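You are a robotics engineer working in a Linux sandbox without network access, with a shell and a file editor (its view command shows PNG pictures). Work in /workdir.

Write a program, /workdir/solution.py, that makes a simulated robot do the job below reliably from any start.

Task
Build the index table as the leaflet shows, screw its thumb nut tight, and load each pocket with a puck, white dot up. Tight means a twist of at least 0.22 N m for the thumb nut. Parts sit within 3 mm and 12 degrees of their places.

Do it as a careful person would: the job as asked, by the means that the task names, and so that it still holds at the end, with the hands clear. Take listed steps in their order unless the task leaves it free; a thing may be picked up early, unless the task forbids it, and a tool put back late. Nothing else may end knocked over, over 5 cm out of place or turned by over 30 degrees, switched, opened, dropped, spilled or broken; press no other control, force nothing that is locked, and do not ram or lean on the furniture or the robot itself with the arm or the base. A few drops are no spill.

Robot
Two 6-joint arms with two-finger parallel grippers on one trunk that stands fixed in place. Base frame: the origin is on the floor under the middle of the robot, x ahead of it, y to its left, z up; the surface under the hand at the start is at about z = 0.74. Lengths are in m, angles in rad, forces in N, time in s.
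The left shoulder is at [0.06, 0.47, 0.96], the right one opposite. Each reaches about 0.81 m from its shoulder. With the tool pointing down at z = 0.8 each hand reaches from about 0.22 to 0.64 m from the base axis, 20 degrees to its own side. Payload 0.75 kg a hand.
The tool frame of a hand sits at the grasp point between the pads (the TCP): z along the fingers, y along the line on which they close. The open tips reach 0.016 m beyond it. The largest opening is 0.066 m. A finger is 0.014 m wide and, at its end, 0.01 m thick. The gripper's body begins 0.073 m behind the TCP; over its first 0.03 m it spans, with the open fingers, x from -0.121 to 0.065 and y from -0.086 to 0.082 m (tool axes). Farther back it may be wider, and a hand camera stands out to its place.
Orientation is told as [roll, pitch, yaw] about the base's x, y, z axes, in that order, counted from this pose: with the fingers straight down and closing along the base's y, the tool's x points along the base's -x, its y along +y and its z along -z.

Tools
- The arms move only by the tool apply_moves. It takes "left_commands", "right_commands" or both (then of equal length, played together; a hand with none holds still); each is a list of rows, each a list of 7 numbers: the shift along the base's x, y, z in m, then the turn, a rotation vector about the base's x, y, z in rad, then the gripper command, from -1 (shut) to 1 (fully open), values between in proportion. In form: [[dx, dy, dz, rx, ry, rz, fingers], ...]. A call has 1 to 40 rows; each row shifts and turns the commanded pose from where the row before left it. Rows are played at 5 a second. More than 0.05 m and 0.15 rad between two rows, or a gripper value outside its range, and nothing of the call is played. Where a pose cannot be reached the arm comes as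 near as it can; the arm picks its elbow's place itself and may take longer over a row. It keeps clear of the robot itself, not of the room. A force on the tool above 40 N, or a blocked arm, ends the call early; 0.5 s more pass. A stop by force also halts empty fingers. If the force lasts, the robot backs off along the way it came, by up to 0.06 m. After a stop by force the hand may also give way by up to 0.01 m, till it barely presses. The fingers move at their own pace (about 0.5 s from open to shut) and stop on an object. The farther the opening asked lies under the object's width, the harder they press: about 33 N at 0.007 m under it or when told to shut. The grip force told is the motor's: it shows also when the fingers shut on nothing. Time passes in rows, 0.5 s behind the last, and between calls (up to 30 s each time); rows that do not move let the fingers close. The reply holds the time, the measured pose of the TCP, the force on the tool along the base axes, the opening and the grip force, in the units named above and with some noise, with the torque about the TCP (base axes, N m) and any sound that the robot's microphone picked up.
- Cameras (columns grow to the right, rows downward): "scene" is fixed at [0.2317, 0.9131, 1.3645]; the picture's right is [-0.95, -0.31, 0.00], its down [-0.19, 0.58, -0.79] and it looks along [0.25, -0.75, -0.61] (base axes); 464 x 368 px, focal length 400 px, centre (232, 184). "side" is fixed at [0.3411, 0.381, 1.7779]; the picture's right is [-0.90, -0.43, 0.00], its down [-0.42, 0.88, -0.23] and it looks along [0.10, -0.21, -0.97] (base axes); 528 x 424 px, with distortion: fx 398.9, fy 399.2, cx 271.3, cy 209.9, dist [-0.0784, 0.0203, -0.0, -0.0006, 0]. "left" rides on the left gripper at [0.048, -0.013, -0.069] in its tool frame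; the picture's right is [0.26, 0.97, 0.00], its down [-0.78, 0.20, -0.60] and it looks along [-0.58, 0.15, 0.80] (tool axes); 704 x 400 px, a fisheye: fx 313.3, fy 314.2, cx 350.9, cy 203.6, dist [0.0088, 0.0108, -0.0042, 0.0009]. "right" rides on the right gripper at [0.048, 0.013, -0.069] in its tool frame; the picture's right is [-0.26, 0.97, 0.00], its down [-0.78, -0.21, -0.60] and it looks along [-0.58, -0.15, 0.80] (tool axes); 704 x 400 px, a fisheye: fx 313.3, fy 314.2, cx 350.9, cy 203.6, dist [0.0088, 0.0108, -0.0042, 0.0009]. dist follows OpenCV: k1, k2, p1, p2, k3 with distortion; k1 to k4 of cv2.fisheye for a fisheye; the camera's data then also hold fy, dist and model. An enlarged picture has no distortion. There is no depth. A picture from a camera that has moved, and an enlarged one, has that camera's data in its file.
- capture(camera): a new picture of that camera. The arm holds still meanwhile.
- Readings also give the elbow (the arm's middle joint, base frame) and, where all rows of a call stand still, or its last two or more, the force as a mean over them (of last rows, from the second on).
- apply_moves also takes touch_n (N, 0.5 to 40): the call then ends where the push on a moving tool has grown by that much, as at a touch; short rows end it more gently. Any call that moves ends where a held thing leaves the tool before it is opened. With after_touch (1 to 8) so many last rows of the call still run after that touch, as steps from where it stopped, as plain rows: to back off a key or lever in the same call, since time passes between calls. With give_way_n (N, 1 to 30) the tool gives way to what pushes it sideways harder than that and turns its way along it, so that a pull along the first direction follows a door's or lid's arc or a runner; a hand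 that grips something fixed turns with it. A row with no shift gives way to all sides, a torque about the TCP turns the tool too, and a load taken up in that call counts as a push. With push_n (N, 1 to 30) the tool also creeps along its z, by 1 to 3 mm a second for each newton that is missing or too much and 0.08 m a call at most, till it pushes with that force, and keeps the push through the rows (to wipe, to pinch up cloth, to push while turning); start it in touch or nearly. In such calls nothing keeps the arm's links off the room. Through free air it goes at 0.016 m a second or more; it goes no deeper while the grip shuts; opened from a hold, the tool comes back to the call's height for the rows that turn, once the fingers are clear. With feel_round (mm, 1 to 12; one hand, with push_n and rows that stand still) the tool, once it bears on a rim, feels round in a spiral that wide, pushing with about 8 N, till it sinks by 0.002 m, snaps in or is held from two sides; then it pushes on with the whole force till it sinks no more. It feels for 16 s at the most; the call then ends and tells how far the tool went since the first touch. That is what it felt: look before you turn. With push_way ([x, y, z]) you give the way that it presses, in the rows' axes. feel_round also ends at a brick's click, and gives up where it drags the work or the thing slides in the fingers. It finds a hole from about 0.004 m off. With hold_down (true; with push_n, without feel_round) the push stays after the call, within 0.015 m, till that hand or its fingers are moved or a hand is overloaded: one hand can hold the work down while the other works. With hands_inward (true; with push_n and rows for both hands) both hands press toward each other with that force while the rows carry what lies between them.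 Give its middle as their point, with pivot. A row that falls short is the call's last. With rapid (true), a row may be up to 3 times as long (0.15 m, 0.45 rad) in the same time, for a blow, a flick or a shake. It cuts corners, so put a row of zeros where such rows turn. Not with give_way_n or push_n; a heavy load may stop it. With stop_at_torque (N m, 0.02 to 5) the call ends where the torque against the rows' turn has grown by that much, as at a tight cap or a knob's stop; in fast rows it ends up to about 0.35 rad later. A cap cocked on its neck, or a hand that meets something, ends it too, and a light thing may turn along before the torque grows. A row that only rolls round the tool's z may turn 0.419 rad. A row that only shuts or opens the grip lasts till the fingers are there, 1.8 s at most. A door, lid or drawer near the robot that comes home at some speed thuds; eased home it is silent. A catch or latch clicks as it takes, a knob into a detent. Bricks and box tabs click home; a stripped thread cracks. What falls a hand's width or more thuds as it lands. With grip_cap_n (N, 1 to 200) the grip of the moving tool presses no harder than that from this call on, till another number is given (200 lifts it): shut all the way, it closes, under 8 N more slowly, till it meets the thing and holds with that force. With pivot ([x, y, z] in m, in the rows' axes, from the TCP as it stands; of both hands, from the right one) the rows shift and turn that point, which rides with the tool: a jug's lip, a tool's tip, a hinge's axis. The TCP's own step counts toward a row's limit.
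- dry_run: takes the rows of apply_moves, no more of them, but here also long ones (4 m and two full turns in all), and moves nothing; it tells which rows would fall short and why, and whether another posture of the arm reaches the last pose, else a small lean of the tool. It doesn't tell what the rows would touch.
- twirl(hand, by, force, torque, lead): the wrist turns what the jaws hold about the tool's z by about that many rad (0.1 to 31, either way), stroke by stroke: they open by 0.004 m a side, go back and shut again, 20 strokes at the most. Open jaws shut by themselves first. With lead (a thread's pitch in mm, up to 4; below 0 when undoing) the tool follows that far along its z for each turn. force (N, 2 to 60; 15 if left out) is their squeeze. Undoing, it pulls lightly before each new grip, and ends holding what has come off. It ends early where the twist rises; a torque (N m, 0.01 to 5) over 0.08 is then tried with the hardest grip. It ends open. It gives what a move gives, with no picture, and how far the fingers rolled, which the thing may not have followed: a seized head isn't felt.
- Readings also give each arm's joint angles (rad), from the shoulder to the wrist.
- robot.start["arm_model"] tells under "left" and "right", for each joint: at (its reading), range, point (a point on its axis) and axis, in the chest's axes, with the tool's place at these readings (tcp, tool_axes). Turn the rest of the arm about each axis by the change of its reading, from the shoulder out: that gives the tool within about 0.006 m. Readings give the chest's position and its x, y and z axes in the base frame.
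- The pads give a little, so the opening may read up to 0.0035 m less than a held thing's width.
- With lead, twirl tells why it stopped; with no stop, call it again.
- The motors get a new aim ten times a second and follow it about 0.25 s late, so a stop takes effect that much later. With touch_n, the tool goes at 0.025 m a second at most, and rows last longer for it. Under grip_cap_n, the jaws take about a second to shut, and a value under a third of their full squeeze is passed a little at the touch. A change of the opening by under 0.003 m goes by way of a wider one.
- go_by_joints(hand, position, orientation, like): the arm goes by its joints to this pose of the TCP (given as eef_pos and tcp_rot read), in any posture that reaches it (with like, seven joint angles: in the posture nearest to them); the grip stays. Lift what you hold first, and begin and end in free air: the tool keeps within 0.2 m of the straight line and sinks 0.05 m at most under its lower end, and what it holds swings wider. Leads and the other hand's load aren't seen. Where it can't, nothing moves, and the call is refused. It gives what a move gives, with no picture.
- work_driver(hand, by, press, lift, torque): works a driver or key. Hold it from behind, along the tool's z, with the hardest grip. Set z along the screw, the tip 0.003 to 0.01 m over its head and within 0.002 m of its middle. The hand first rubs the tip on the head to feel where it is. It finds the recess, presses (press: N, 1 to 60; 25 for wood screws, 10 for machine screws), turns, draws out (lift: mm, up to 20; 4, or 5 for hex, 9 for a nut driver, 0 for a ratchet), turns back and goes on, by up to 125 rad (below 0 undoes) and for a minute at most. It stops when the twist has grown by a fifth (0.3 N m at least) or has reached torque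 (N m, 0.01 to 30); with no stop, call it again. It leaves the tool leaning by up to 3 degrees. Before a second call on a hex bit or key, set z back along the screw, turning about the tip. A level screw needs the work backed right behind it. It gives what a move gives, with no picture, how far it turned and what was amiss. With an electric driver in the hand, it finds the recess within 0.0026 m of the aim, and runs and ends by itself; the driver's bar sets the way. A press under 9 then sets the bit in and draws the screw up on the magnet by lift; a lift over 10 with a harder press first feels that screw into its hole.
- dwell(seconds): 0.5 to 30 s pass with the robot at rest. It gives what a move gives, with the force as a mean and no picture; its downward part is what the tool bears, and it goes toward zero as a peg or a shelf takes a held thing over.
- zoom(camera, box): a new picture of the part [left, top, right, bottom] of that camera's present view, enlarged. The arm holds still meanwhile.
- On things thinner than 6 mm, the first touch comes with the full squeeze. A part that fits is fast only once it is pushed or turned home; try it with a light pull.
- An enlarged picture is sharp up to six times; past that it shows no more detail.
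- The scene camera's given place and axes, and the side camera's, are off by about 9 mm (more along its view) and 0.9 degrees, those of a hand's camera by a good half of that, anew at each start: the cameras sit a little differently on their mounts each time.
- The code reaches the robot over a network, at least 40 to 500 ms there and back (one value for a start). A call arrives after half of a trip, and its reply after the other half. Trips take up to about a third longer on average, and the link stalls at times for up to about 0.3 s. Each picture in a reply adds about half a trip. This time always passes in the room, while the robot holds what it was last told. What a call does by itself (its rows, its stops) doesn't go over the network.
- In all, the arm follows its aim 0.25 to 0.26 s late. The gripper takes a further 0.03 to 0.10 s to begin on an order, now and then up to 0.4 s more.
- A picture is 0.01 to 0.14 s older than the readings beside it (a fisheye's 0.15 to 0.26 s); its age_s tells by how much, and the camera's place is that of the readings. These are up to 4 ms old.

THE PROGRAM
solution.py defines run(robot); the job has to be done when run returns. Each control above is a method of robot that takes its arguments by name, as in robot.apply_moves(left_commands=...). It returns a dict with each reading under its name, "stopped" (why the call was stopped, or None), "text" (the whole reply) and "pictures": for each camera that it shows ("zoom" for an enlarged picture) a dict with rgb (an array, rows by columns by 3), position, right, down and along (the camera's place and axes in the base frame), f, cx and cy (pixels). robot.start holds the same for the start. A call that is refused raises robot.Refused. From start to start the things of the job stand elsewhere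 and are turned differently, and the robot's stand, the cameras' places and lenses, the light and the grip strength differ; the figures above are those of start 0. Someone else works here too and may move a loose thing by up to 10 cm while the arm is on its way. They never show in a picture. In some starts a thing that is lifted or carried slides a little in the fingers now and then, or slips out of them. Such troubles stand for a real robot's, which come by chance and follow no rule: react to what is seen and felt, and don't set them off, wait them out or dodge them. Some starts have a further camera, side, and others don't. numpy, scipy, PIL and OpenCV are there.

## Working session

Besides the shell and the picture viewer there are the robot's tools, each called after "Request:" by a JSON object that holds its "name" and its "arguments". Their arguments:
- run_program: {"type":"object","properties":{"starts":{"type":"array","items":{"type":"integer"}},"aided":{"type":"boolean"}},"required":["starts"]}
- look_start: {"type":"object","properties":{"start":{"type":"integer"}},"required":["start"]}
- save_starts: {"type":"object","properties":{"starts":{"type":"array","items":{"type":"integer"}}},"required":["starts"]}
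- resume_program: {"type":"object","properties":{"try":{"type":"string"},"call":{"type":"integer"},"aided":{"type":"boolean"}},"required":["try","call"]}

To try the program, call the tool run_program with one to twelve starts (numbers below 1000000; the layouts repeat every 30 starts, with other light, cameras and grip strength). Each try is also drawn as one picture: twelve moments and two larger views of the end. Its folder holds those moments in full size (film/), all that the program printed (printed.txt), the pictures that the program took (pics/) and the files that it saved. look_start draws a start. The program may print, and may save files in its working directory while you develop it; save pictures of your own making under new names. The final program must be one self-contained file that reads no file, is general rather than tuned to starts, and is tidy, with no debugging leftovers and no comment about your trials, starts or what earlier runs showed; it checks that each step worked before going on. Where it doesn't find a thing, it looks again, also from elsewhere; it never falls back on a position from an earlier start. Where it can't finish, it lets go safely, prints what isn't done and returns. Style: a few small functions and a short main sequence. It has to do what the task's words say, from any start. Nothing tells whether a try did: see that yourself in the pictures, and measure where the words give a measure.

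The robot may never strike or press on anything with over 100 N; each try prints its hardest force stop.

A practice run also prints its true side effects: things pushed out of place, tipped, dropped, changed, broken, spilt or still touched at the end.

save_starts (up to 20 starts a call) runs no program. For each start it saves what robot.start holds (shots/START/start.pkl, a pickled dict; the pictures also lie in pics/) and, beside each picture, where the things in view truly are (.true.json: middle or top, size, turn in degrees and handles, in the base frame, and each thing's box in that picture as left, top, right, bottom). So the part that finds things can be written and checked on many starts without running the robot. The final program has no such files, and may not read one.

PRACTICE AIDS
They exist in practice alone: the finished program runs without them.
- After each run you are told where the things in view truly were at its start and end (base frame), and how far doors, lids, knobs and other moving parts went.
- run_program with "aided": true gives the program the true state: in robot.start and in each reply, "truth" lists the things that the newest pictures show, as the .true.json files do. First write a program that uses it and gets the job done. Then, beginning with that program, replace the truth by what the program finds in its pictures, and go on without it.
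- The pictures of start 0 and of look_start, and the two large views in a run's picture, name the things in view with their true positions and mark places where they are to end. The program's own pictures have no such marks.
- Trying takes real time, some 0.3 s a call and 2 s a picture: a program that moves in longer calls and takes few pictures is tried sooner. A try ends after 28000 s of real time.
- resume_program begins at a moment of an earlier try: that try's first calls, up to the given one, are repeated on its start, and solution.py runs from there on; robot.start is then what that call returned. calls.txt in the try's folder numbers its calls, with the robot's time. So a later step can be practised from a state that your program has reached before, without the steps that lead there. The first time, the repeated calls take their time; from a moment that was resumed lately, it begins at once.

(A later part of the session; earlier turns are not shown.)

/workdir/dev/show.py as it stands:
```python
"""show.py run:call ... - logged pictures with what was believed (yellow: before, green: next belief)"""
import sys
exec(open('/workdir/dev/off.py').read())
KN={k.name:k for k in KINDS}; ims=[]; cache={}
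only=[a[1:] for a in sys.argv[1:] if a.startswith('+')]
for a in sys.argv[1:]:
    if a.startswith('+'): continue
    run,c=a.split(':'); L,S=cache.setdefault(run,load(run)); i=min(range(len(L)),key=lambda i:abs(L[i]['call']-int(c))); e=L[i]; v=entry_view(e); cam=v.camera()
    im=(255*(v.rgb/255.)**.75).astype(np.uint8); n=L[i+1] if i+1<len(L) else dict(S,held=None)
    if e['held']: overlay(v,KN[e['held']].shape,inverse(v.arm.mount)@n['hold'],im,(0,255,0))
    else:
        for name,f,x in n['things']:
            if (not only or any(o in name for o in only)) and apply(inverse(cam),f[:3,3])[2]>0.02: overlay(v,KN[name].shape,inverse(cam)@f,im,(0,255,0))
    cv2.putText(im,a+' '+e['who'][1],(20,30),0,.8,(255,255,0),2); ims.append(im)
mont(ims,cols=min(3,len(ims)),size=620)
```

```bash
cd /workdir; grep -B14 -A16 "missed its thread" runs/035_start69/notes.txt | cut -c1-170; echo; grep -B16 -A10 "does not go down" runs/034_start47/notes.txt runs/034_start95/notes.txt -h | cut -c1-170
```

```text
[419]   sink 1.5 [0.3 0.1 0.2 0.8 0.1 -1.3] [-3.30 1.80 4.90]
[424] measure clamp washer 0.7 [0.8 -0.6 0.6 -0.5 -2.5 -0.0]
[424] == checkpoint clamp washer real 1212 s cpu 137 s sim 953 s
[424] plan thumb nut left cost 1.28 1.28 lean 0.2 [0.5037 0.3129 0.8668]
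[427] measure thumb nut 0.76 [-1.2 1.5 2.9 16.7 9.5 -0.0]
[430] pick thumb nut [0.9 -0.2 0.4 -5.1 -2.9 0.3]
[432] lifted 0.0304 -2.3
[433] held thumb nut [0.82 0.82 0.82 0.82] [1.2 0.2 -0.5 0.1 10.0 0.0] gap 0.0348
[438] held thumb nut [0.87 0.87 0.87 0.87] [-0.1 0.1 0.2 -2.5 -2.0 -0.0] gap 0.0348
[440]   lined up [0.0 0.4 0.0 10.1 5.9 2.3] -0.3
[441]   dip 0.0065 [-1.5 0.4 -1.1 -4.8 0.8 -0.9] [-2.40 2.00 -0.30]
[442]   sink 1.5 [-1.1 0.1 0.0 -1.0 4.2 -1.5] [0.00 0.60 -0.10]
[448] held thumb nut [0.87 0.87 0.87 0.87] [-0.6 0.2 -0.1 -3.7 47.2 0.0] gap 0.0347
[448] thread 5.7 [-2.6 1.0 -0.8 -15.0 -32.7 580.2]
the nut has missed its thread
[454] held thumb nut [0.80 0.80 0.80 0.80] [0.2 0.2 -0.2 -6.7 -11.6 -0.0] gap 0.0344
[455]   sink 1.5 [-2.2 1.3 -0.6 20.7 9.5 3.5] [-4.10 7.20 4.80]
[460] measure thumb nut 0.53 [-2.7 2.6 0.8 1.6 -3.7 0.0]
[460] plan thumb nut left cost 0.37 0.37 lean 0.0 [0.5037 0.3129 0.8668]
[463] measure thumb nut 0.72 [0.2 -0.5 -0.9 3.8 6.0 0.1]
[468] pick thumb nut [0.5 -0.5 0.7 -3.3 -4.0 -1.0]
[470] lifted 0.033 -1.8
[472] held thumb nut [0.79 0.79 0.79 0.79] [-2.7 0.2 -0.1 0.8 28.3 0.0] gap 0.0346
[477] held thumb nut [0.84 0.84 0.84 0.84] [-0.4 -0.0 0.5 -5.7 4.7 0.0] gap 0.0346
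[479]   lined up [0.2 -0.1 0.0 -5.7 1.3 0.1] 1.1
[480]   dip 0.0065 [-0.5 -0.3 -0.8 5.0 1.9 0.3] [-5.50 2.80 3.30]
[481]   sink 1.5 [-0.5 -0.3 0.4 4.9 1.8 -1.7] [-3.00 1.60 3.20]
[487] held thumb nut [0.86 0.86 0.86 0.86] [0.1 0.0 -0.1 -8.2 7.7 0.0] gap 0.0346
[487] thread 5.2 [1.0 -0.3 -0.8 7.2 -15.8 1083.2]
[491] measure thumb nut 0.81 [0.7 -0.2 -0.4 3.5 -6.2 -0.7]
[491] stroke plan left 0.31 0.0

[176] held geneva cross [0.87 0.87 0.87 0.87] [0.3 -0.1 0.5 -0.7 0.1 24.2] gap 0.0242
[180] held geneva cross [0.88 0.88 0.88 0.88] [-0.1 0.0 -0.0 0.5 2.4 0.7] gap 0.0242
[182]   lined up [0.6 0.8 0.0 1.5 -2.0 -0.8] -1.7
[183]   dip 0.0065 [-1.5 -1.5 1.7 -2.5 3.5 0.8] [-7.60 -9.20 -3.00]
[184]   dip 0.0095 [-1.6 -1.3 -2.6 -5.9 4.2 0.3] [2.80 2.60 -0.70]
[185]   dip 0.0125 [-0.9 -1.4 -6.2 -8.7 4.2 1.7] [-2.90 -3.80 -2.80]
[187] held geneva cross [0.90 0.90 0.90 0.90] [-0.0 0.0 -0.0 1.5 0.2 3.0] gap 0.0242
[191]   lined up [-0.0 -0.2 0.0 -0.6 2.5 -3.7] -1.6
[192]   dip 0.0065 [-0.9 -1.5 -1.4 -7.3 1.7 2.8] [1.50 1.70 -1.70]
[193]   dip 0.0095 [-1.7 -2.9 -1.1 -13.8 6.5 3.3] [-5.90 -6.20 -1.00]
[194]   rub [-0.8 -2.4 -3.0 -11.5 1.6 3.9] [2.50 1.50 -2.00]
[195]   dip 0.0125 [-2.3 -4.2 -8.3 -23.0 9.9 4.3] [-2.10 -3.30 -3.20]
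[196]   sink 1.5 [1.5 2.3 5.2 5.7 -5.0 -1.2] [1.40 3.10 1.80]
[197]   sink 3 [1.8 2.6 4.8 8.6 -7.8 -3.1] [-1.20 -2.00 3.50]
[199]   sink 4.5 [1.5 2.9 4.2 8.7 -10.5 0.4] [5.90 7.60 9.60]
[202] held geneva cross [0.27 0.36 0.36 0.81] [-1.9 -0.2 0.4 -0.9 120.8 125.6] gap 0.0234
the geneva cross does not go down
[204] held geneva cross [0.89 0.89 0.89 0.89] [0.8 -0.1 -0.1 -0.2 -51.2 11.6] gap 0.0234
[205]   sink 1.5 [2.0 -0.1 0.5 5.3 -1.1 -12.0] [-2.10 -0.70 2.30]
[210] measure geneva cross 0.94 [3.7 0.2 0.1 -4.1 8.5 -11.1]
[210] plan geneva cross right cost 1.85 1.85 lean 0.3 [0.4563 0.0155 0.7850]
[213] measure geneva cross 0.92 [-0.0 0.0 -0.0 -1.2 8.6 0.3]
[215] pick geneva cross [0.2 0.3 -0.2 1.4 -3.3 -1.7]
[217] lifted 0.03 -3.9
[218] held geneva cross [0.85 0.85 0.85 0.85] [0.2 -0.1 0.2 0.7 5.7 -1.3] gap 0.0241
[222] held geneva cross [0.85 0.85 0.85 0.85] [-0.0 -0.0 -0.1 1.5 1.0 -0.1] gap 0.0241
[226]   lined up [-0.1 0.0 0.0 -2.1 -3.6 -1.5] -0.0
--
[347] room thumb nut 0.01 0.01 0.0023 0.0
[347] room work puck 0.01 0.01 0.0002 0.0
[347] room work puck 0.01 0.01 0.0026 0.0
[347] room work puck 0.01 0.01 0.0007 0.0
[347] room work puck 0.01 0.01 0.0009 0.0
[347] == checkpoint room real 1347 s cpu 307 s sim 768 s
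[347] plan ball bearing right cost 0.89 3.3 lean 0.2 [0.2847 0.0914 0.7400]
[350] measure ball bearing 0.78 [-0.8 -1.9 0.6 2.4 0.7 -0.0]
[356] pick ball bearing [0.9 0.6 -0.4 1.3 -5.3 -2.8]
[358] lifted 0.0325 -3.6
[359] held ball bearing [0.78 0.78 0.78 0.78] [-0.1 -0.0 0.8 5.8 -1.4 0.0] gap 0.0335
[361] held ball bearing [0.74 0.74 0.74 0.74] [-0.0 -0.0 -0.1 5.9 2.0 -0.0] gap 0.0335
[362]   sink 1.5 [-1.8 0.6 2.2 -11.8 7.4 0.8] [-0.50 0.60 1.60]
[363]   sink 3 [-2.1 0.5 2.1 -9.0 7.9 1.5] [-0.30 0.10 2.70]
[365]   sink 4.5 [-2.1 -0.4 1.9 -11.9 3.9 2.5] [-1.90 -4.80 7.20]
[368] held ball bearing [0.79 0.79 0.79 0.79] [-0.0 0.0 0.3 13.2 -7.5 0.0] gap 0.0335
the ball bearing does not go down
[370] held ball bearing [0.78 0.78 0.78 0.78] [0.0 0.0 -0.1 11.1 -0.1 0.0] gap 0.0335
[371]   sink 1.5 [-1.5 -1.9 -0.1 -3.7 0.3 -7.8] [-2.10 -3.00 6.40]
[375] measure ball bearing 0.74 [1.0 0.1 -0.8 6.8 -1.9 0.0]
[375] plan ball bearing right cost 0.73 3.15 lean 0.2 [0.2847 0.0914 0.7400]
[378] measure ball bearing 0.75 [-0.2 0.0 -0.4 9.1 -5.6 0.1]
[382] pick ball bearing [0.7 -0.6 0.2 -2.2 -1.8 2.2]
[384] lifted 0.0325 -1.0
[385] held ball bearing [0.74 0.74 0.74 0.74] [-0.7 0.0 1.0 12.6 4.8 -0.0] gap 0.0335
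[387] held ball bearing [0.81 0.81 0.81 0.81] [0.6 -0.1 -0.3 1.5 -67.9 0.0] gap 0.0335
[388]   sink 1.5 [-2.9 0.4 2.3 3.5 9.6 22.7] [-5.50 -13.50 3.40]
```

```bash
cd /workdir; sed -n '1,/checkpoint room/p' runs/034_start95/notes.txt | cut -c1-130 | sed 's/inspect //; s/spacer //; s/thumb //; s/work //; s/clamp //' | awk '{printf "%s | ", $0} END{print ""}' | cut -c1-9000; grep -H "checkpoint surveyed" runs/03[345]*/notes.txt | sed 's/.*runs.//; s/.notes.txt//; s/== checkpoint surveyed.*//' | tr '\n' ' '; python3 dev/show.py 035_start61:56 035_start61:156
```

```text
[56] board 0.14 [0.2124 0.3111 0.7401] 1.5772551907385401 | [57] index disc 0.27 [0.5677 0.1731 0.7498] 0.01 | [58] drive crank 0.85 [0.3535 0.0925 0.7407] 0.01 | [59] geneva cross 0.7 [0.6226 0.0155 0.7375] 0.03 | [60] washer 0.81 [0.3298 -0.2398 0.7561] 0.01 | [61] ball bearing 0.78 [0.5223 -0.0750 0.7382] 0.0 | [62] nut 0.72 [0.3059 -0.1057 0.7428] 0.0 | [63] puck 0.53 [0.3936 0.4172 0.7477] 0.01 | [64] puck 0.89 [0.3168 -0.0423 0.7402] 0.0 | [65] puck 0.84 [0.3422 0.2016 0.7426] 0.0 | [66] sleeve 0.57 [0.4652 -0.2707 0.7514] 0.0 | [69] board 0.65 [0.4650 -0.2739 0.7392] -2.171792856317174 | [70] geneva cross 0.84 [0.6185 0.0132 0.7391] 0.0 | [71] nut 0.36 [0.5672 0.0143 0.7378] 0.0 | [72] puck 0.06 [0.5578 -0.0462 0.7553] 0.0 | [75] nut 0.8 [0.3040 -0.1058 0.7423] 0.0 | [76] nut 0.37 [0.5006 -0.0849 0.7460] 0.14 | [77] sleeve 0.47 [0.3192 -0.2365 0.7470] 0.0 | [84] sleeve 0.13 [0.2349 -0.2788 0.7404] 0.0 | [85] sleeve 0.36 [0.5011 0.0014 0.7379] 0.0 | [90] index disc 0.94 [0.5536 0.2300 0.7423] 0.0 | [91] puck 0.91 [0.4197 0.3100 0.7407] 0.0 | [92] puck 0.87 [0.3987 0.4242 0.7409] 0.0 | [93] nut 0.32 [0.5210 -0.0692 0.7345] 0.01 | [94] sleeve 0.13 [0.2444 0.5950 0.7539] 0.0 | [95] nut 0.12 [0.2375 0.4912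 0.7374] 0.0 | [99] nut 0.3 [0.5952 0.0452 0.7458] 0.0 | [100] sleeve 0.05 [0.5277 0.1628 0.7510] 0.0 | [101] puck 0 [0.3319 -0.2263 0.7400] 0.0 | [105] nut 0.08 [0.4815 0.1656 0.7472] 0.0 | [106] sleeve 0.41 [0.4937 0.0321 0.7432] 0.0 | [107] nut 0.2 [0.5215 -0.0578 0.7419] 0.0 | [111] sleeve 0.18 [0.2353 0.4535 0.7407] 0.0 | [112] sleeve 0.16 [0.2356 0.3686 0.7400] 0.0 | [113] sleeve 0.01 [0.2371 -0.3122 0.7541] 0.0 | [117] nut 0.31 [0.5241 0.0139 0.7379] 0.0 | [118] sleeve 0.19 [0.6175 0.5551 0.7402] 0.0 | [119] nut 0.06 [0.7508 0.5665 0.7532] 0.0 | [122] sleeve 0.45 [0.3209 -0.2365 0.7418] 0.0 | [124] nut 0.07 [0.5076 0.0076 0.7574] 0.0 | [126] nut 0.37 [0.5170 -0.0775 0.7396] 0.22 | [128] nut 0.15 [0.5688 0.0021 0.7501] 0.0 | [130] puck 0.14 [0.4970 0.0054 0.7409] 0.0 | [132] nut 0.34 [0.5215 -0.0777 0.7301] 0.01 | [134] puck 0.04 [0.5567 0.0099 0.7528] 0.0 | [136] nut 0.09 [0.5930 0.0295 0.7383] 0.0 | [139] sleeve 0.13 [0.2432 0.1626 0.7531] 0.0 | [140] nut 0.34 [0.5163 -0.0796 0.7349] 0.0 | [141] puck 0.15 [0.4858 -0.0000 0.7554] 0.0 | [144] sleeve 0.24 [0.2474 -0.1635 0.7557] 0.0 | [145] sleeve 0.07 [0.5931 -0.0354 0.7541] 0.01 | [146] puck 0.0 [0.3327 -0.2487 0.7505] 0.0 | [150] nut 0.15 [0.2308 -0.3276 0.7549] 0.0 | [151] nut 0.29 [0.5077 -0.0840 0.7412] 0.01 | [152] sleeve 0.16 [0.2351 -0.3874 0.7409] 0.0 | [161] sleeve 0.21 [0.6085 0.5552 0.7408] 0.0 | [162] nut 0.11 [0.2570 0.4381 0.7538] 0.0 | [163] nut 0.1 [0.7373 0.5499 0.7409] 0.0 | [167] sleeve 0.18 [0.2372 -0.1749 0.7404] 0.0 | [168] nut 0.1 [0.5188 0.1578 0.7529] 0.0 | [169] sleeve 0.16 [0.2370 -0.0926 0.7392] 0.0 | [173] nut 0.16 [0.5163 -0.0497 0.7540] 0.0 | [174] puck 0 [0.5149 0.1457 0.7400] 0.0 | [175] puck 0.05 [0.4996 -0.1523 0.7538] 0.0 | [179] sleeve 0.11 [0.2364 0.2391 0.7404] 0.0 | [180] nut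 0.16 [0.5738 0.5453 0.7411] 0.0 | [181] sleeve 0.18 [0.4265 -0.0094 0.7544] 0.0 | [185] sleeve 0.01 [0.5999 0.5836 0.7504] 0.0 | [186] nut 0.12 [0.7477 0.5646 0.7391] 0.0 | [189] sleeve 0.31 [0.5936 0.0383 0.7477] 0.0 | [190] sleeve 0.56 [0.3232 -0.2380 0.7392] 0.0 | [191] nut 0.18 [0.5419 0.0242 0.7567] 0.0 | [194] sleeve 0.48 [0.3217 -0.2361 0.7384] 0.01 | [196] nut 0.34 [0.5176 -0.0776 0.7378] 0.23 | [198] nut 0.08 [0.5981 0.0327 0.7339] 0.01 | [200] nut 0.26 [0.2320 -0.1642 0.7368] 0.0 | [202] puck 0.11 [0.5166 0.0082 0.7386] 0.0 | [204] nut 0.24 [0.2311 -0.1553 0.7535] 0.0 | [207] puck 0.01 [0.4424 -0.0226 0.7575] 0.0 | [209] sleeve 0.25 [0.2353 -0.1106 0.7386] 0.0 | [214] puck 0 [0.2494 0.1517 0.7400] 0.0 | [215] nut 0.35 [0.5167 -0.0795 0.7346] 0.0 | [216] puck 0.16 [0.4909 0.0048 0.7413] 0.0 | [219] nut 0.11 [0.2479 -0.4379 0.7396] 0.0 | [222] sleeve 0.04 [0.2331 0.1612 0.7406] 0.0 | [223] sleeve 0.19 [0.2334 0.0941 0.7417] 0.0 | [224] nut 0.35 [0.4940 -0.0792 0.7538] 0.0 | [227] puck 0.23 [0.5662 0.0130 0.7407] 0.0 | [228] puck 0.06 [0.5580 -0.0367 0.7563] 0.0 | [231] sleeve 0.13 [0.5563 -0.0544 0.7528] 0.0 | [236] nut 0.04 [0.5904 0.0371 0.7550] 0.0 | [237] nut 0.1 [0.5212 0.1603 0.7382] 0.0 | [238] sleeve 0.43 [0.5395 -0.1314 0.7521] 0.0 | [242] sleeve 0.17 [0.4905 0.1570 0.7385] 0.0 | [243] nut 0.27 [0.5910 0.5485 0.7383] 0.0 | [244] sleeve 0.08 [0.4372 -0.0035 0.7413] 0.0 | [248] sleeve 0.07 [0.6343 0.0413 0.7486] 0.0 | [249] nut 0.46 [0.5984 0.5452 0.7482] 0.67 | [250] sleeve 0.13 [0.7404 0.5604 0.7412] 0.0 | [254] nut 0.38 [0.5201 -0.0707 0.7316] 0.08 | [255] sleeve 0.14 [0.2361 0.3138 0.7402] 0.0 | [256] sleeve 0.26 [0.4873 0.0109 0.7376] 0.0 | [260] sleeve 0.44 [0.6149 0.6231 0.7521] 0.01 | [261] sleeve 0.09 [0.6401 0.5646 0.7540] 0.0 | [262] puck 0 [0.2434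 0.1517 0.7400] 0.0 | [265] sleeve 0.32 [0.5964 0.0349 0.7413] 0.0 | [266] sleeve 0.29 [0.3256 -0.2311 0.7449] 0.0 | [267] nut 0.2 [0.5455 0.0177 0.7389] 0.0 | [271] sleeve 0.41 [0.6423 0.6103 0.7435] 0.0 | [272] sleeve 0.13 [0.2373 0.6002 0.7544] 0.0 | [273] sleeve 0.23 [0.2379 0.3582 0.7534] 0.0 | [277] puck 0.02 [0.5421 -0.1341 0.7366] 0.0 | [279] nut 0.3 [0.5184 -0.0781 0.7361] 0.0 | [281] nut 0.28 [0.5150 -0.0815 0.7427] 0.0 | [283] nut 0.05 [0.5899 0.0292 0.7416] 0.0 | [285] sleeve 0.51 [0.3214 -0.2365 0.7413] 0.0 | [287] puck 0.07 [0.4855 0.0067 0.7528] 0.0 | [291] nut 0.12 [0.2314 0.3461 0.7523] 0.0 | [294] puck 0.19 [0.5668 0.0042 0.7469] 0.0 | [294] == checkpoint surveyed real 1241 s cpu 272 s sim 652 s | [294] room drive crank 0.02 0.02 0.0007 0.01 | [294] room geneva cross 9.21 inf -0.0009 0.0 | [298] measure geneva cross 0.86 [1.9 -1.4 1.9 3.2 40.9 20.4] | [308] pick geneva cross [0.5 0.2 -1.1 7.3 -5.6 0.7] | [309] draw out [0.0227 0.0217 0.0020] | [311] lifted 0.0281 -4.4 | [313] held geneva cross [0.78 0.78 0.78 0.78] [-1.4 0.3 0.3 5.6 10.5 -2.0] gap 0.0236 | [316] held geneva cross [0.81 0.81 0.81 0.81] [-0.6 0.3 -0.4 4.3 2.8 -1.3] gap 0.0236 | [317]   sink 1.5 [0.7 2.9 -0.5 13.1 5.9 14.3] [1.20 -4.70 -1.90] | [321] measure geneva cross 0.65 [1.3 3.3 -1.5 6.7 8.7 28.8] | [321] room index disc 0.01 0.01 0.0023 0.0 | [321] room washer 0.01 0.01 0.0161 0.01 | [325] measure washer 0.76 [-1.1 0.0 0.1 -4.3 0.9 0.4] | [329] pick washer [0.2 0.1 0.1 2.9 0.5 0.3] | [331] lifted 0.0333 -1.0 | [332] held washer [0.82 0.81 0.81 0.81] [0.5 0.1 -0.4 19.7 14.6 -0.0] gap 0.0328 | [335] held washer [0.89 0.89 0.89 0.89] [0.0 -0.0 -0.0 16.4 -6.5 0.0] gap 0.0328 | [336]   sink 1.5 [-1.8 -1.0 1.5 -4.1 2.1 6.4] [-2.70 -6.20 1.30] | [337]   sink 3 [-1.9 -0.5 1.4 -3.6 2.9 6.4]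 [-1.00 -2.10 7.70] | [339]   sink 4.5 [-0.6 0.0 1.2 -1.8 2.1 5.4] [-0.20 -1.80 10.10] | [343] measure washer 0.8 [-1.5 -0.8 1.8 2.6 14.6 -0.1] | [343] room nut 0.01 0.01 0.0023 0.0 | [343] room puck 0.01 0.01 0.0002 0.0 | [343] room puck 0.01 0.01 0.0026 0.0 | [343] room puck 0.01 0.01 0.0007 0.0 | [343] room puck 0.01 0.01 0.0009 0.0 | [347] sleeve 0.78 [0.3221 -0.2367 0.7397] 0.0 | [347] room drive crank 0.02 0.02 0.0007 0.01 | [347] room geneva cross 0.0 0.0 -0.0015 0.0 | [347] room sleeve 0.0 0.0 -0.0003 0.0 | [347] room index disc 0.01 0.01 0.0023 0.0 | [347] room washer 0.01 0.01 0.0018 0.0 | [347] room nut 0.01 0.01 0.0023 0.0 | [347] room puck 0.01 0.01 0.0002 0.0 | [347] room puck 0.01 0.01 0.0026 0.0 | [347] room puck 0.01 0.01 0.0007 0.0 | [347] room puck 0.01 0.01 0.0009 0.0 | [347] == checkpoint room real 1347 s cpu 307 s sim 768 s | 
033_start31:[141]  033_start32:[93]  033_start33:[85]  033_start34:[125]  033_start36:[138]  033_start37:[88]  033_start38:[86]  033_start39:[72]  033_start41:[85]  033_start44:[134]  033_start49:[84]  033_start65:[275]  034_start40:[92]  034_start42:[96]  034_start43:[94]  034_start45:[77]  034_start46:[98]  034_start47:[86]  034_start48:[100]  034_start60:[91]  034_start71:[93]  034_start74:[96]  034_start79:[79]  034_start95:[294]  035_start45:[105]  035_start46:[91]  035_start61:[156]  035_start62:[76]  035_start63:[102]  035_start64:[82]  035_start66:[91]  035_start67:[83]  035_start68:[88]  035_start69:[82]  035_start71:[108]  035_start74:[103]  
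```

View /tmp/a.png

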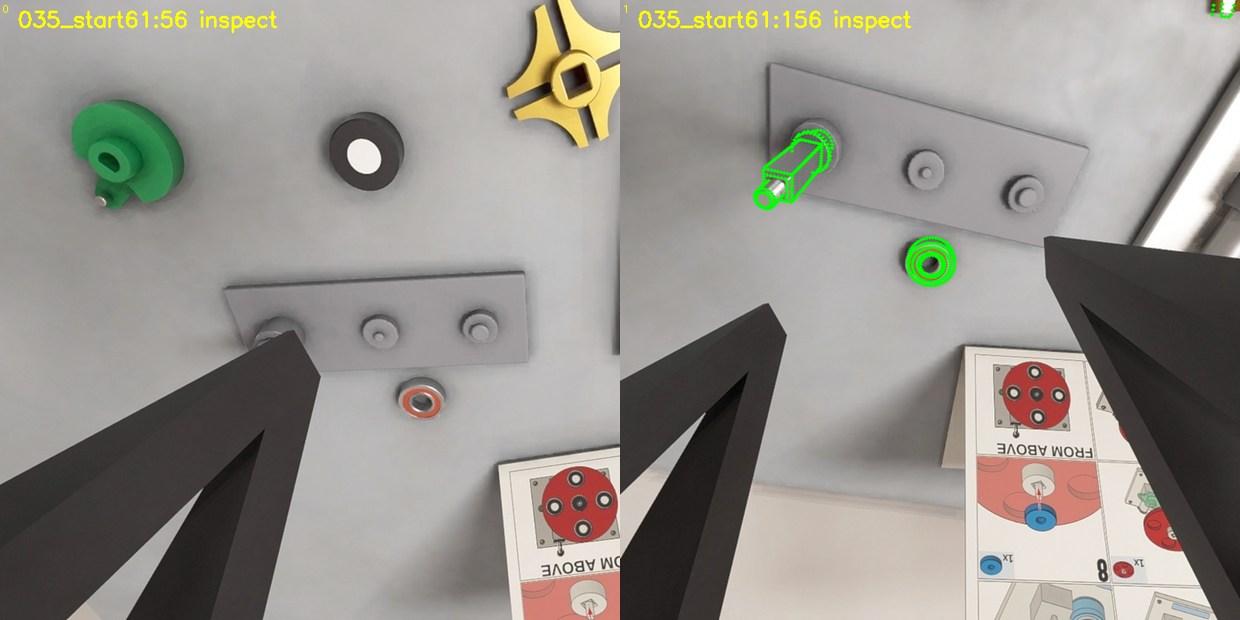

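```bash
cd /workdir; ls; wc -l src/*.py; cat src/z_main.py
```

```text
dev
pics
runs
shots
solution.py
src
start0
  151 src/a_math.py
   77 src/b_shapes.py
  140 src/c_vision.py
  135 src/d_models.py
  228 src/e_arm.py
  162 src/f_finding.py
  123 src/g_calib.py
  152 src/h_cell.py
  150 src/i_survey.py
  186 src/j_grips.py
  375 src/k_handling.py
   96 src/l_nut.py
   74 src/z_main.py
 2049 total


# ---------------------------------------------------------------- the job

# For each part in the leaflet's order: its place along the base's x, its height and turn, and its gates' heights.
STACK = [(BEARING, 0, 0.030, 0, [0.037]),
         (SPINDLE, 0, 0.017, TURN / 8, [0.041]),
         (CRANK, 0.05, 0.040, 0, [0.065]),
         (CROSS, 0, 0.045, TURN / 8, [0.128, 0.1085]),
         (SLEEVE, 0, 0.067, 0, [0.128, 0.1085]),
         (DISC, 0, 0.083, TURN / 8, [0.128, 0.1085]),
         (WASHER, 0, 0.111, 0, [0.128]),
         (NUT, 0, NUT_ON_THREAD, 0, [0.128])]
POCKET_FLOOR, POCKET_DEPTH = 0.004, 0.008


def stack_seats(base):
    return {kind: Seat(base @ upright(x, 0, z, yaw), tuple(np.subtract(gates, z)),
                       drop=0.003 * (kind is BEARING), threaded=kind is NUT)
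            for kind, x, z, yaw, gates in STACK}


def make_room(cell, seats):
    """Sets aside the parts that lie on something, and those that the growing stack would hem in."""
    for k, kind in list(enumerate(KINDS))[2:]:
        earlier = [thing for thing in cell.things if thing.kind in KINDS[:k]]
        stack = np.vstack([bulk_of(other, seats[other].frame) for other in KINDS[:k]])
        for thing in cell.all(kind):
            now, later = (grip_costs(cell, kind, thing.frame, points).min()
                          for points in (cell.obstacles(thing), np.vstack([cell.obstacles(thing, *earlier), stack])))
            note('room', kind.name, round(now, 2), round(later, 2), round(thing.frame[2, 3] - TABLE, 4), round(tilt_of(thing.frame), 2))
            if later > now + 1.2 or not thing.on_table():
                set_aside(cell, thing)


def load_pocket(cell, number):
    """Measures the disc and puts a puck into one of its pockets."""
    disc = cell.all(DISC)[0]
    found = look_for(cell, DISC, disc.frame)
    if found is None:
        raise Trouble('the disc is not seen')
    disc.frame = upright(*found[:2, 3], disc.frame[2, 3], yaw_of(found))
    fit(cell, PUCK, Seat(pose(apply(disc.frame @ spin(number * TURN / 4), (*POCKET, POCKET_FLOOR))), (POCKET_DEPTH,)))


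def build(cell, steps):
    """Does the steps and strikes each off the list when it is done."""
    calibrate(cell)
    search(cell)
    checkpoint(cell, 'surveyed')
    seats = stack_seats(cell.base)
    make_room(cell, seats)
    if missing(cell):
        search(cell)
        make_room(cell, seats)
    checkpoint(cell, 'room')
    while steps:
        if steps[0] is PUCK:
            load_pocket(cell, len(steps))
        elif steps[0] is NUT:
            tighten(cell, seats[NUT])
        else:
            fit(cell, steps[0], seats[steps[0]])
        checkpoint(cell, steps[0].name)
        steps.pop(0)


def run(robot):
    cell, steps = Cell(robot), [kind for kind in KINDS for _ in range(kind.count)]
    try:
        build(cell, steps)
    except Exception as trouble:
        print(f'Stopped, because {trouble}. Not done:', ', '.join(kind.name for kind in steps))
    clear_hands(cell)
```

```bash
cd /workdir; cat src/k_handling.py
```

```text
# ---------------------------------------------------------------- picking and placing

# Offsets, along and across the way that a pressed part skids, that are tried where it does not find its way in.
RETRY_OFFSETS = np.array([(-0.5, 0), (-0.5, 0), (-1.3, 1.4), (-1.3, -1.4), (1.2, 0), (-2.6, 0)]) / 1000
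FIRM_PUSH = 5.5


def zoom_on(arm, kind, frame, margin=0.014):
    return arm.zoom(apply(frame, kind.height / 2 * UP), max(kind.radius, kind.height / 2) + margin)


def measure(arm, kind, frame, heights=(0,)):
    """The frame of a part that should be near the given one, or None."""
    view = zoom_on(arm, kind, frame)
    guesses = [raised(frame, z) @ spin(yaw) for z in heights for yaw in ((-0.1, 0, 0.1) if kind.period else (0,))]
    found, match = fit_part(view, kind, guesses, 0.015, [0.01, 0.01, 0.004, 0.04, 0.04, 0.2])
    note('measure', kind.name, round(match, 2), difference(found, frame) * 1e3)
    return at_rest(found) if match > FAIR_MATCH - 0.07 else None


def look_for(cell, kind, frame, heights=(0,)):
    """Goes to measure a part from above, from a second side too if need be."""
    for turn in (0, 0.8):
        arm = cell.look_at(apply(frame, (np.mean(heights) + kind.height / 2) * UP), 0.095 + 0.75 * kind.radius, turn)
        found = measure(arm, kind, frame, heights) if arm else None
        if found is not None:
            return found
    return None


def holding(arm, kind):
    return arm.opening == 0 and (0.005 if kind is SPINDLE else kind.width - 0.0045) < arm.gap < kind.width + 0.0045


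def has_slid(arm):
    """Whether the fingers are shut on no more than the spindle's thread."""
    return arm.gap < 0.009


def grip_height(hold):
    """How far over its underside a held part is gripped."""
    return apply(inverse(hold), GRIP_POINT)[2]


def fit_held(view, camera, kind, prior, pivot, scope):
    """Fits of a held part near the prior; between the fingers it can slide and swing but not move across."""
    yaws = (-0.07, 0, 0.07) if kind.period and kind is not SPINDLE else (0,)
    guesses = [pose(pivot + scope * z * UP) @ pitch(scope * tilt) @ pose(-pivot) @ prior @ spin(scope * yaw)
               for z in (-0.006, -0.003, 0, 0.003) for tilt in (-0.2, -0.1, 0, 0.1, 0.2) for yaw in yaws]
    slid = slide(view, kind.shape, [inverse(camera) @ guess for guess in guesses], 0.008 * scope)[:3]
    spread = [0.004 * scope, 0.0004, 0.004 * scope, 0.015, 0.15 * scope, 0.2 if len(yaws) > 1 else 0.002]
    return [refine([(view, camera)], kind.shape, start, prior, spread, (10, 6, 4, 3, 2, 1.5), pivot=pivot)
            for start in [prior] + [camera @ frame for frame in slid]]


def measure_held(cell, arm):
    """Measures how the held thing sits in the hand; tells whether it was seen."""
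    kind = cell.held.kind
    if not holding(arm, kind):
        raise Trouble(f'the {kind.name} is not in the hand')
    if has_slid(arm) and grip_height(cell.hold) < THREAD_START:
        cell.hold = cell.hold @ pose((grip_height(cell.hold) - THREAD_START - 0.006) * UP)
    hold, pivot = cell.hold, grip_height(cell.hold) * UP
    view = zoom_on(arm, kind, arm.tool() @ hold)
    level = pose(hold[:3, 3] * [1, 0, 1], pitch(np.arctan2(hold[0, 2], hold[2, 2])))
    camera, yaw = inverse(level) @ arm.mount, yaw_of(inverse(level) @ hold)
    prior = spin(yaw - wrap(yaw, kind.period) if kind is SPINDLE and arm.gap < kind.width else yaw)
    fits = fit_held(view, camera, kind, prior, pivot, 1)
    if max(fit[1] for fit in fits) < FAIR_MATCH:
        fits += fit_held(view, camera, kind, prior, pivot, 2.5)
    frame, match, _ = max(fits, key=lambda fit: fit[1])
    note('held', kind.name, [round(fit[1], 2) for fit in fits], difference(frame, prior) * 1e3, 'gap', arm.gap)
    if match > 0.45:
        cell.hold = level @ frame
    return match > 0.45


def approach(cell, arm, thing, hand):
    """Hovers over a thing and measures it; tells whether it stands as was thought."""
    cell.use(arm)
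    cell.go(arm, hover(thing.frame @ hand))
    arm.grip(thing.kind.width + PLAY)
    found = measure(arm, thing.kind, thing.frame, (-0.004, 0, 0.004))
    if found is None:
        raise Trouble(f'the {thing.kind.name} is no longer where it was')
    shift, thing.frame = difference(found, thing.frame), found
    return length(shift[:3]) < 0.007 and length(shift[3:]) < 0.12


def descend(arm, kind, tool):
    """Takes the open fingers down round a part."""
    arm.move(hover(tool, 0.4), pace=0.015)
    arm.settle(hover(tool, 0.4), 0.0015, 0.003)
    arm.move(tool, pace=0.006)
    error = arm.settle(tool, 0.001, 0.0009)
    note('pick', kind.name, error * 1e3)
    if length(error[:3]) > 0.004:
        raise Trouble(f'the hand does not get down to the {kind.name}')


def close_on(arm, kind):
    arm.grip(0)
    if not holding(arm, kind):
        raise Trouble(f'the {kind.name} was not gripped')


def withdraw(arm, kind):
    """Opens the fingers and takes them back to where the part is seen."""
    arm.grip(kind.width + PLAY)
    tool = raised(arm.tool(), 0.02)
    arm.move(tool, arm.lifted(hover(tool, 0.7), 0), pace=0.01, touching=True)


def draw_out(cell, arm, thing):
    """Slides a gripped part along the table where its rim may lie under the motor's leads."""
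    leads, reach, points = cell.base @ pose(LEADS), thing.kind.radius + 0.02, cell.obstacles(thing)
    if not thing.on_table() or apart(thing.frame, leads) > reach:
        return
    steps = sheet((-0.06, 0, 0.002), (0.12, 0, 0), (0, 0.05, 0), 0.005) @ cell.base[:3, :3].T
    for step in sorted(steps, key=length):
        frame, tool = pose(step) @ thing.frame, pose(step) @ arm.tool()
        if (apart(frame, leads) > reach and arm.reaches(raised(tool, LIFT), 0.598)
                and hand_clearance(tool, arm.gap, points) > -0.003
                and part_clearance(thing.kind, frame, points) > -0.001):
            note('draw out', step)
            arm.move(tool, pace=0.004, touching=True)
            thing.frame = raised(frame, -step[2])
            return


def put_back(cell, arm, tool, reason):
    """Takes a thing that is badly held back to where it stood, and gives that grip up."""
    arm.move(tool, pace=0.01, touching=True)
    arm.relax()
    kind, cell.held = cell.held.kind, None
    raise Trouble(f'the {kind.name} {reason}')


def pick_up(cell, arm, thing, hand):
    descend(arm, thing.kind, thing.frame @ hand)
    close_on(arm, thing.kind)
    cell.held, cell.hold, thing.fitted = thing, inverse(arm.tool()) @ thing.frame, False
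    draw_out(cell, arm, thing)
    start = arm.tool()
    arm.move(raised(start, LIFT), pace=0.01, touching=True)
    note('lifted', round(arm.tool()[2, 3] - start[2, 3], 4), arm.push())
    if has_slid(arm) or arm.tool()[2, 3] - start[2, 3] < 0.38 * LIFT:
        put_back(cell, arm, raised(start, 0.02 * has_slid(arm)), 'does not come up with the hand')
    before = grip_height(cell.hold)
    measure_held(cell, arm)
    if thing.kind is not SPINDLE and grip_height(cell.hold) - before > 0.003 and len(cell.mishaps) < 3:
        put_back(cell, arm, raised(start, grip_height(cell.hold) - before), 'has slid in the fingers')


def aligned(frame, kind, like):
    """The frame, turned by one of the part's symmetries to be most like another."""
    turn = yaw_of(inverse(frame) @ like)
    return frame @ spin(turn - wrap(turn, kind.period) if kind.period else turn)


def height_over(cell, arm, frame):
    return (arm.tool() @ cell.hold)[2, 3] - frame[2, 3]


def check_hold(cell, arm, goal, rise):
    """Makes sure that the thing, as it now sits in the hand, can still be lowered to the goal from a height."""
    tool = raised(goal, 0.002) @ inverse(cell.hold)
    if not arm.reaches(raised(tool, rise), 0.602) or hand_clearance(tool, arm.gap, cell.obstacles(cell.held)) < -0.004:
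        raise Trouble(f'the {cell.held.kind.name} has turned in the hand')


def enter(cell, arm, gate, depth):
    """Dips the held thing into a gate and rubs it round where it is held up; tells whether it got that deep."""
    for overshoot in (0.0065, 0.0095, 0.0125, 0.0155):
        before = height_over(cell, arm, gate)
        arm.dip(before + overshoot, overshoot > 0.007)
        height, push = height_over(cell, arm, gate), arm.push()
        note('  dip', overshoot, difference(arm.tool() @ cell.hold, gate) * 1e3, arm.reply[arm.side + '_contact_force'])
        if height > -depth and (push > FIRM_PUSH - 2 or before - height < 0.0008 and height < 0.0015):
            arm.rub()
            note('  rub', difference(arm.tool() @ cell.hold, gate) * 1e3, arm.reply[arm.side + '_contact_force'])
        if height_over(cell, arm, gate) < -depth:
            return True
        if min(push, arm.push()) > FIRM_PUSH:
            break
    return False


def pass_gate(cell, arm, gate, end, depth, across):
    """Takes the held thing that deep through a gate, lifting it and aiming anew where it is held up."""
    kind = cell.held.kind
    for attempt, offset in enumerate(RETRY_OFFSETS):
        goal = pose(apply(spin(arm.skid(cell.hold[:3, 3])), (*offset, 0))) @ gate
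        arm.move(raised(goal, 0.005) @ inverse(cell.hold), pace=0.006, touching=height_over(cell, arm, gate) < 0.003)
        if not measure_held(cell, arm) and attempt > 1:
            raise Trouble(f'the {kind.name} is not seen in the hand')
        check_hold(cell, arm, end, gate[2, 3] - end[2, 3])
        arm.line_up(goal @ inverse(cell.hold), cell.hold[:3, 3], 0.005, across)
        if enter(cell, arm, gate, depth):
            return
    raise Trouble(f'the {kind.name} does not go in')


def sink(cell, arm, goal):
    """Lowers the held thing until it bears on its seat, rubbing it round where it is held up."""
    for force in (1.5, 3, 4.5):
        arm.move(goal @ inverse(cell.hold), pace=0.006, touching=True, force=force)
        note('  sink', force, difference(arm.tool() @ cell.hold, goal) * 1e3, arm.reply[arm.side + '_contact_force'])
        if force > 1.5 and height_over(cell, arm, goal) > 0.0012:
            arm.rub()
        if height_over(cell, arm, goal) < 0.0012 or force > 1.5 and arm.push() > 1.6 * FIRM_PUSH:
            break
    height = height_over(cell, arm, goal)
    arm.relax()
    if height > 0.0012:
        measure_held(cell, arm)
        if height_over(cell, arm, goal) > 0.003:
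            raise Trouble(f'the {cell.held.kind.name} does not go down')


def lower(cell, arm, leg):
    """Carries the held thing over its seat and lowers it; returns the seat's frame as the thing is turned."""
    kind, seat = cell.held.kind, leg.seat
    goal = aligned(seat.frame, kind, seat.frame @ leg.hand @ cell.hold)
    end = raised(goal, seat.drop)
    check_hold(cell, arm, end, seat.entry + 0.012)
    cell.go(arm, raised(goal, seat.entry + 0.012) @ inverse(cell.hold))
    for gate in seat.gates:
        depth = min(0.004, gate - seat.drop - 0.0015 * (1 + seat.threaded))
        pass_gate(cell, arm, raised(goal, gate), end, depth, 0.0005 if gate == seat.gates[-1] else 0.001)
    if not seat.gates:
        measure_held(cell, arm)
    sink(cell, arm, end)
    return goal


def put_down(cell, arm, leg):
    """Seats the held thing, lets go and measures where it is."""
    thing = cell.held
    goal = lower(cell, arm, leg)
    if leg.seat.threaded:
        start_thread(cell, arm, goal)
    thing.frame, cell.held = goal, None
    withdraw(arm, thing.kind)
    found = measure(arm, thing.kind, goal, (0, 0.004, 0.008))
    if found is None:
        raise Trouble(f'the {thing.kind.name} is not seen where it was put')
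    thing.frame = found


def sits(thing, seat):
    error = difference(thing.frame, aligned(seat.frame, thing.kind, thing.frame))
    travel = (NUT_ON_THREAD - NUT_SEATED) * seat.threaded
    return (length(error[:2]) < 0.004 and -0.004 - travel < error[2] < 0.0028
            and length(error[3:5]) < 0.08 and abs(error[5]) < 0.17)


def lay_down(cell, arm):
    """Puts what the hand still holds on a free place; tells whether it is known to stand there."""
    for _ in range(3):
        leg = plan_rest(cell, arm) if cell.held and arm.gap > 0.004 else None
        if leg:
            try:
                put_down(cell, arm, leg)
                return True
            except Trouble as trouble:
                print(trouble)
                cell.mishaps.append((arm, leg.seat.frame @ leg.hand))
    return False


def recover(cell, thing, leg):
    """After a mishap: lays down what the hand still holds, or else frees the hand and looks for the thing."""
    arm, kind, seat = leg.arm, thing.kind, leg.seat
    cell.mishaps.append((arm, (seat.frame if cell.held else thing.frame) @ leg.hand))
    if lay_down(cell, arm):
        return
    last = arm.tool() @ cell.hold if cell.held else thing.frame
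    cell.held = None
    cell.things.remove(thing)
    if cell.working is arm:
        arm.grip(min(max(arm.gap, kind.width) + PLAY, OPEN))
        arm.move(arm.lifted(raised(arm.tool(), 0.02), TABLE + 0.1), pace=0.015, touching=True)
    heights = np.arange(-0.005 * seat.threaded, seat.entry + 0.005, 0.005)
    found = look_for(cell, kind, seat.frame, heights) if apart(last, seat.frame) < 0.03 else None
    if found is None and apart(last, thing.frame) < 0.03:
        found = look_for(cell, kind, thing.frame, (-0.004, 0, 0.004))
    if found is None:
        survey(cell, last[:3, 3])
    else:
        cell.things.append(Thing(kind, found))


def move_thing(cell, thing, leg):
    """Tries one leg. Afterwards the hand is empty, and the thing's frame is where it was last seen."""
    try:
        if approach(cell, leg.arm, thing, leg.hand):
            pick_up(cell, leg.arm, thing, leg.hand)
            put_down(cell, leg.arm, leg)
    except Trouble as trouble:
        print(trouble)
        recover(cell, thing, leg)


def set_aside(cell, thing):
    """Moves a thing to a free place, if a hand can; tells whether it has left its place."""
    start = thing.frame
    for _ in range(3):
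        leg = plan_aside(cell, thing)
        if leg is None:
            break
        move_thing(cell, thing, leg)
        if thing not in cell.things or apart(thing.frame, start) > 0.03:
            return True
    return False


def look_again(cell, thing):
    found = look_for(cell, thing.kind, thing.frame, (-0.004, 0, 0.004))
    if found is None:
        cell.things.remove(thing)
    else:
        thing.frame = found


def unblock(cell, thing):
    """Where no hand gets at a thing: sets a loose neighbour aside, or else measures the thing again."""
    near = [other for other in cell.things if other is not thing and not other.fitted
            and other.kind is not SPINDLE and apart(other.frame, thing.frame) < other.kind.radius + 0.08]
    if not any(set_aside(cell, other) for other in sorted(near, key=lambda other: apart(other.frame, thing.frame))):
        look_again(cell, thing)


def find(cell, kind, seat):
    """The loose part of a kind that is nearest to its seat."""
    if not cell.all(kind, False):
        search(cell)
    if not cell.all(kind, False):
        raise Trouble(f'no {kind.name} was found')
    return min(cell.all(kind, False), key=lambda thing: apart(thing.frame, seat.frame))


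def fit(cell, kind, seat):
    """Brings a part of a kind to its seat, by way of the table where it needs a new grip, and returns it."""
    cell.mishaps = []
    for _ in range(10):
        thing = find(cell, kind, seat)
        if length(thing.frame[:3, 3] - seat.frame[:3, 3]) < 0.015 and not sits(thing, seat):
            look_again(cell, thing)
        if thing not in cell.things:
            continue
        if sits(thing, seat):
            if not seat.threaded:
                thing.frame, thing.fitted = upright(*seat.frame[:3, 3], yaw_of(thing.frame)), True
            return thing
        leg = plan_move(cell, thing, seat)
        if leg is None:
            unblock(cell, thing)
        else:
            move_thing(cell, thing, leg)
    raise Trouble(f'the {kind.name} is not fitted')


def clear_hands(cell):
    """Lays down what is held, opens both hands and takes them away from the work."""
    for arm in sorted(cell.arms, key=lambda arm: arm is not cell.working):
        try:
            lay_down(cell, arm)
            cell.held = None
            arm.grip(min(arm.gap + PLAY, OPEN))
            cell.park(arm)
        except Trouble as trouble:
            print(trouble)
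```

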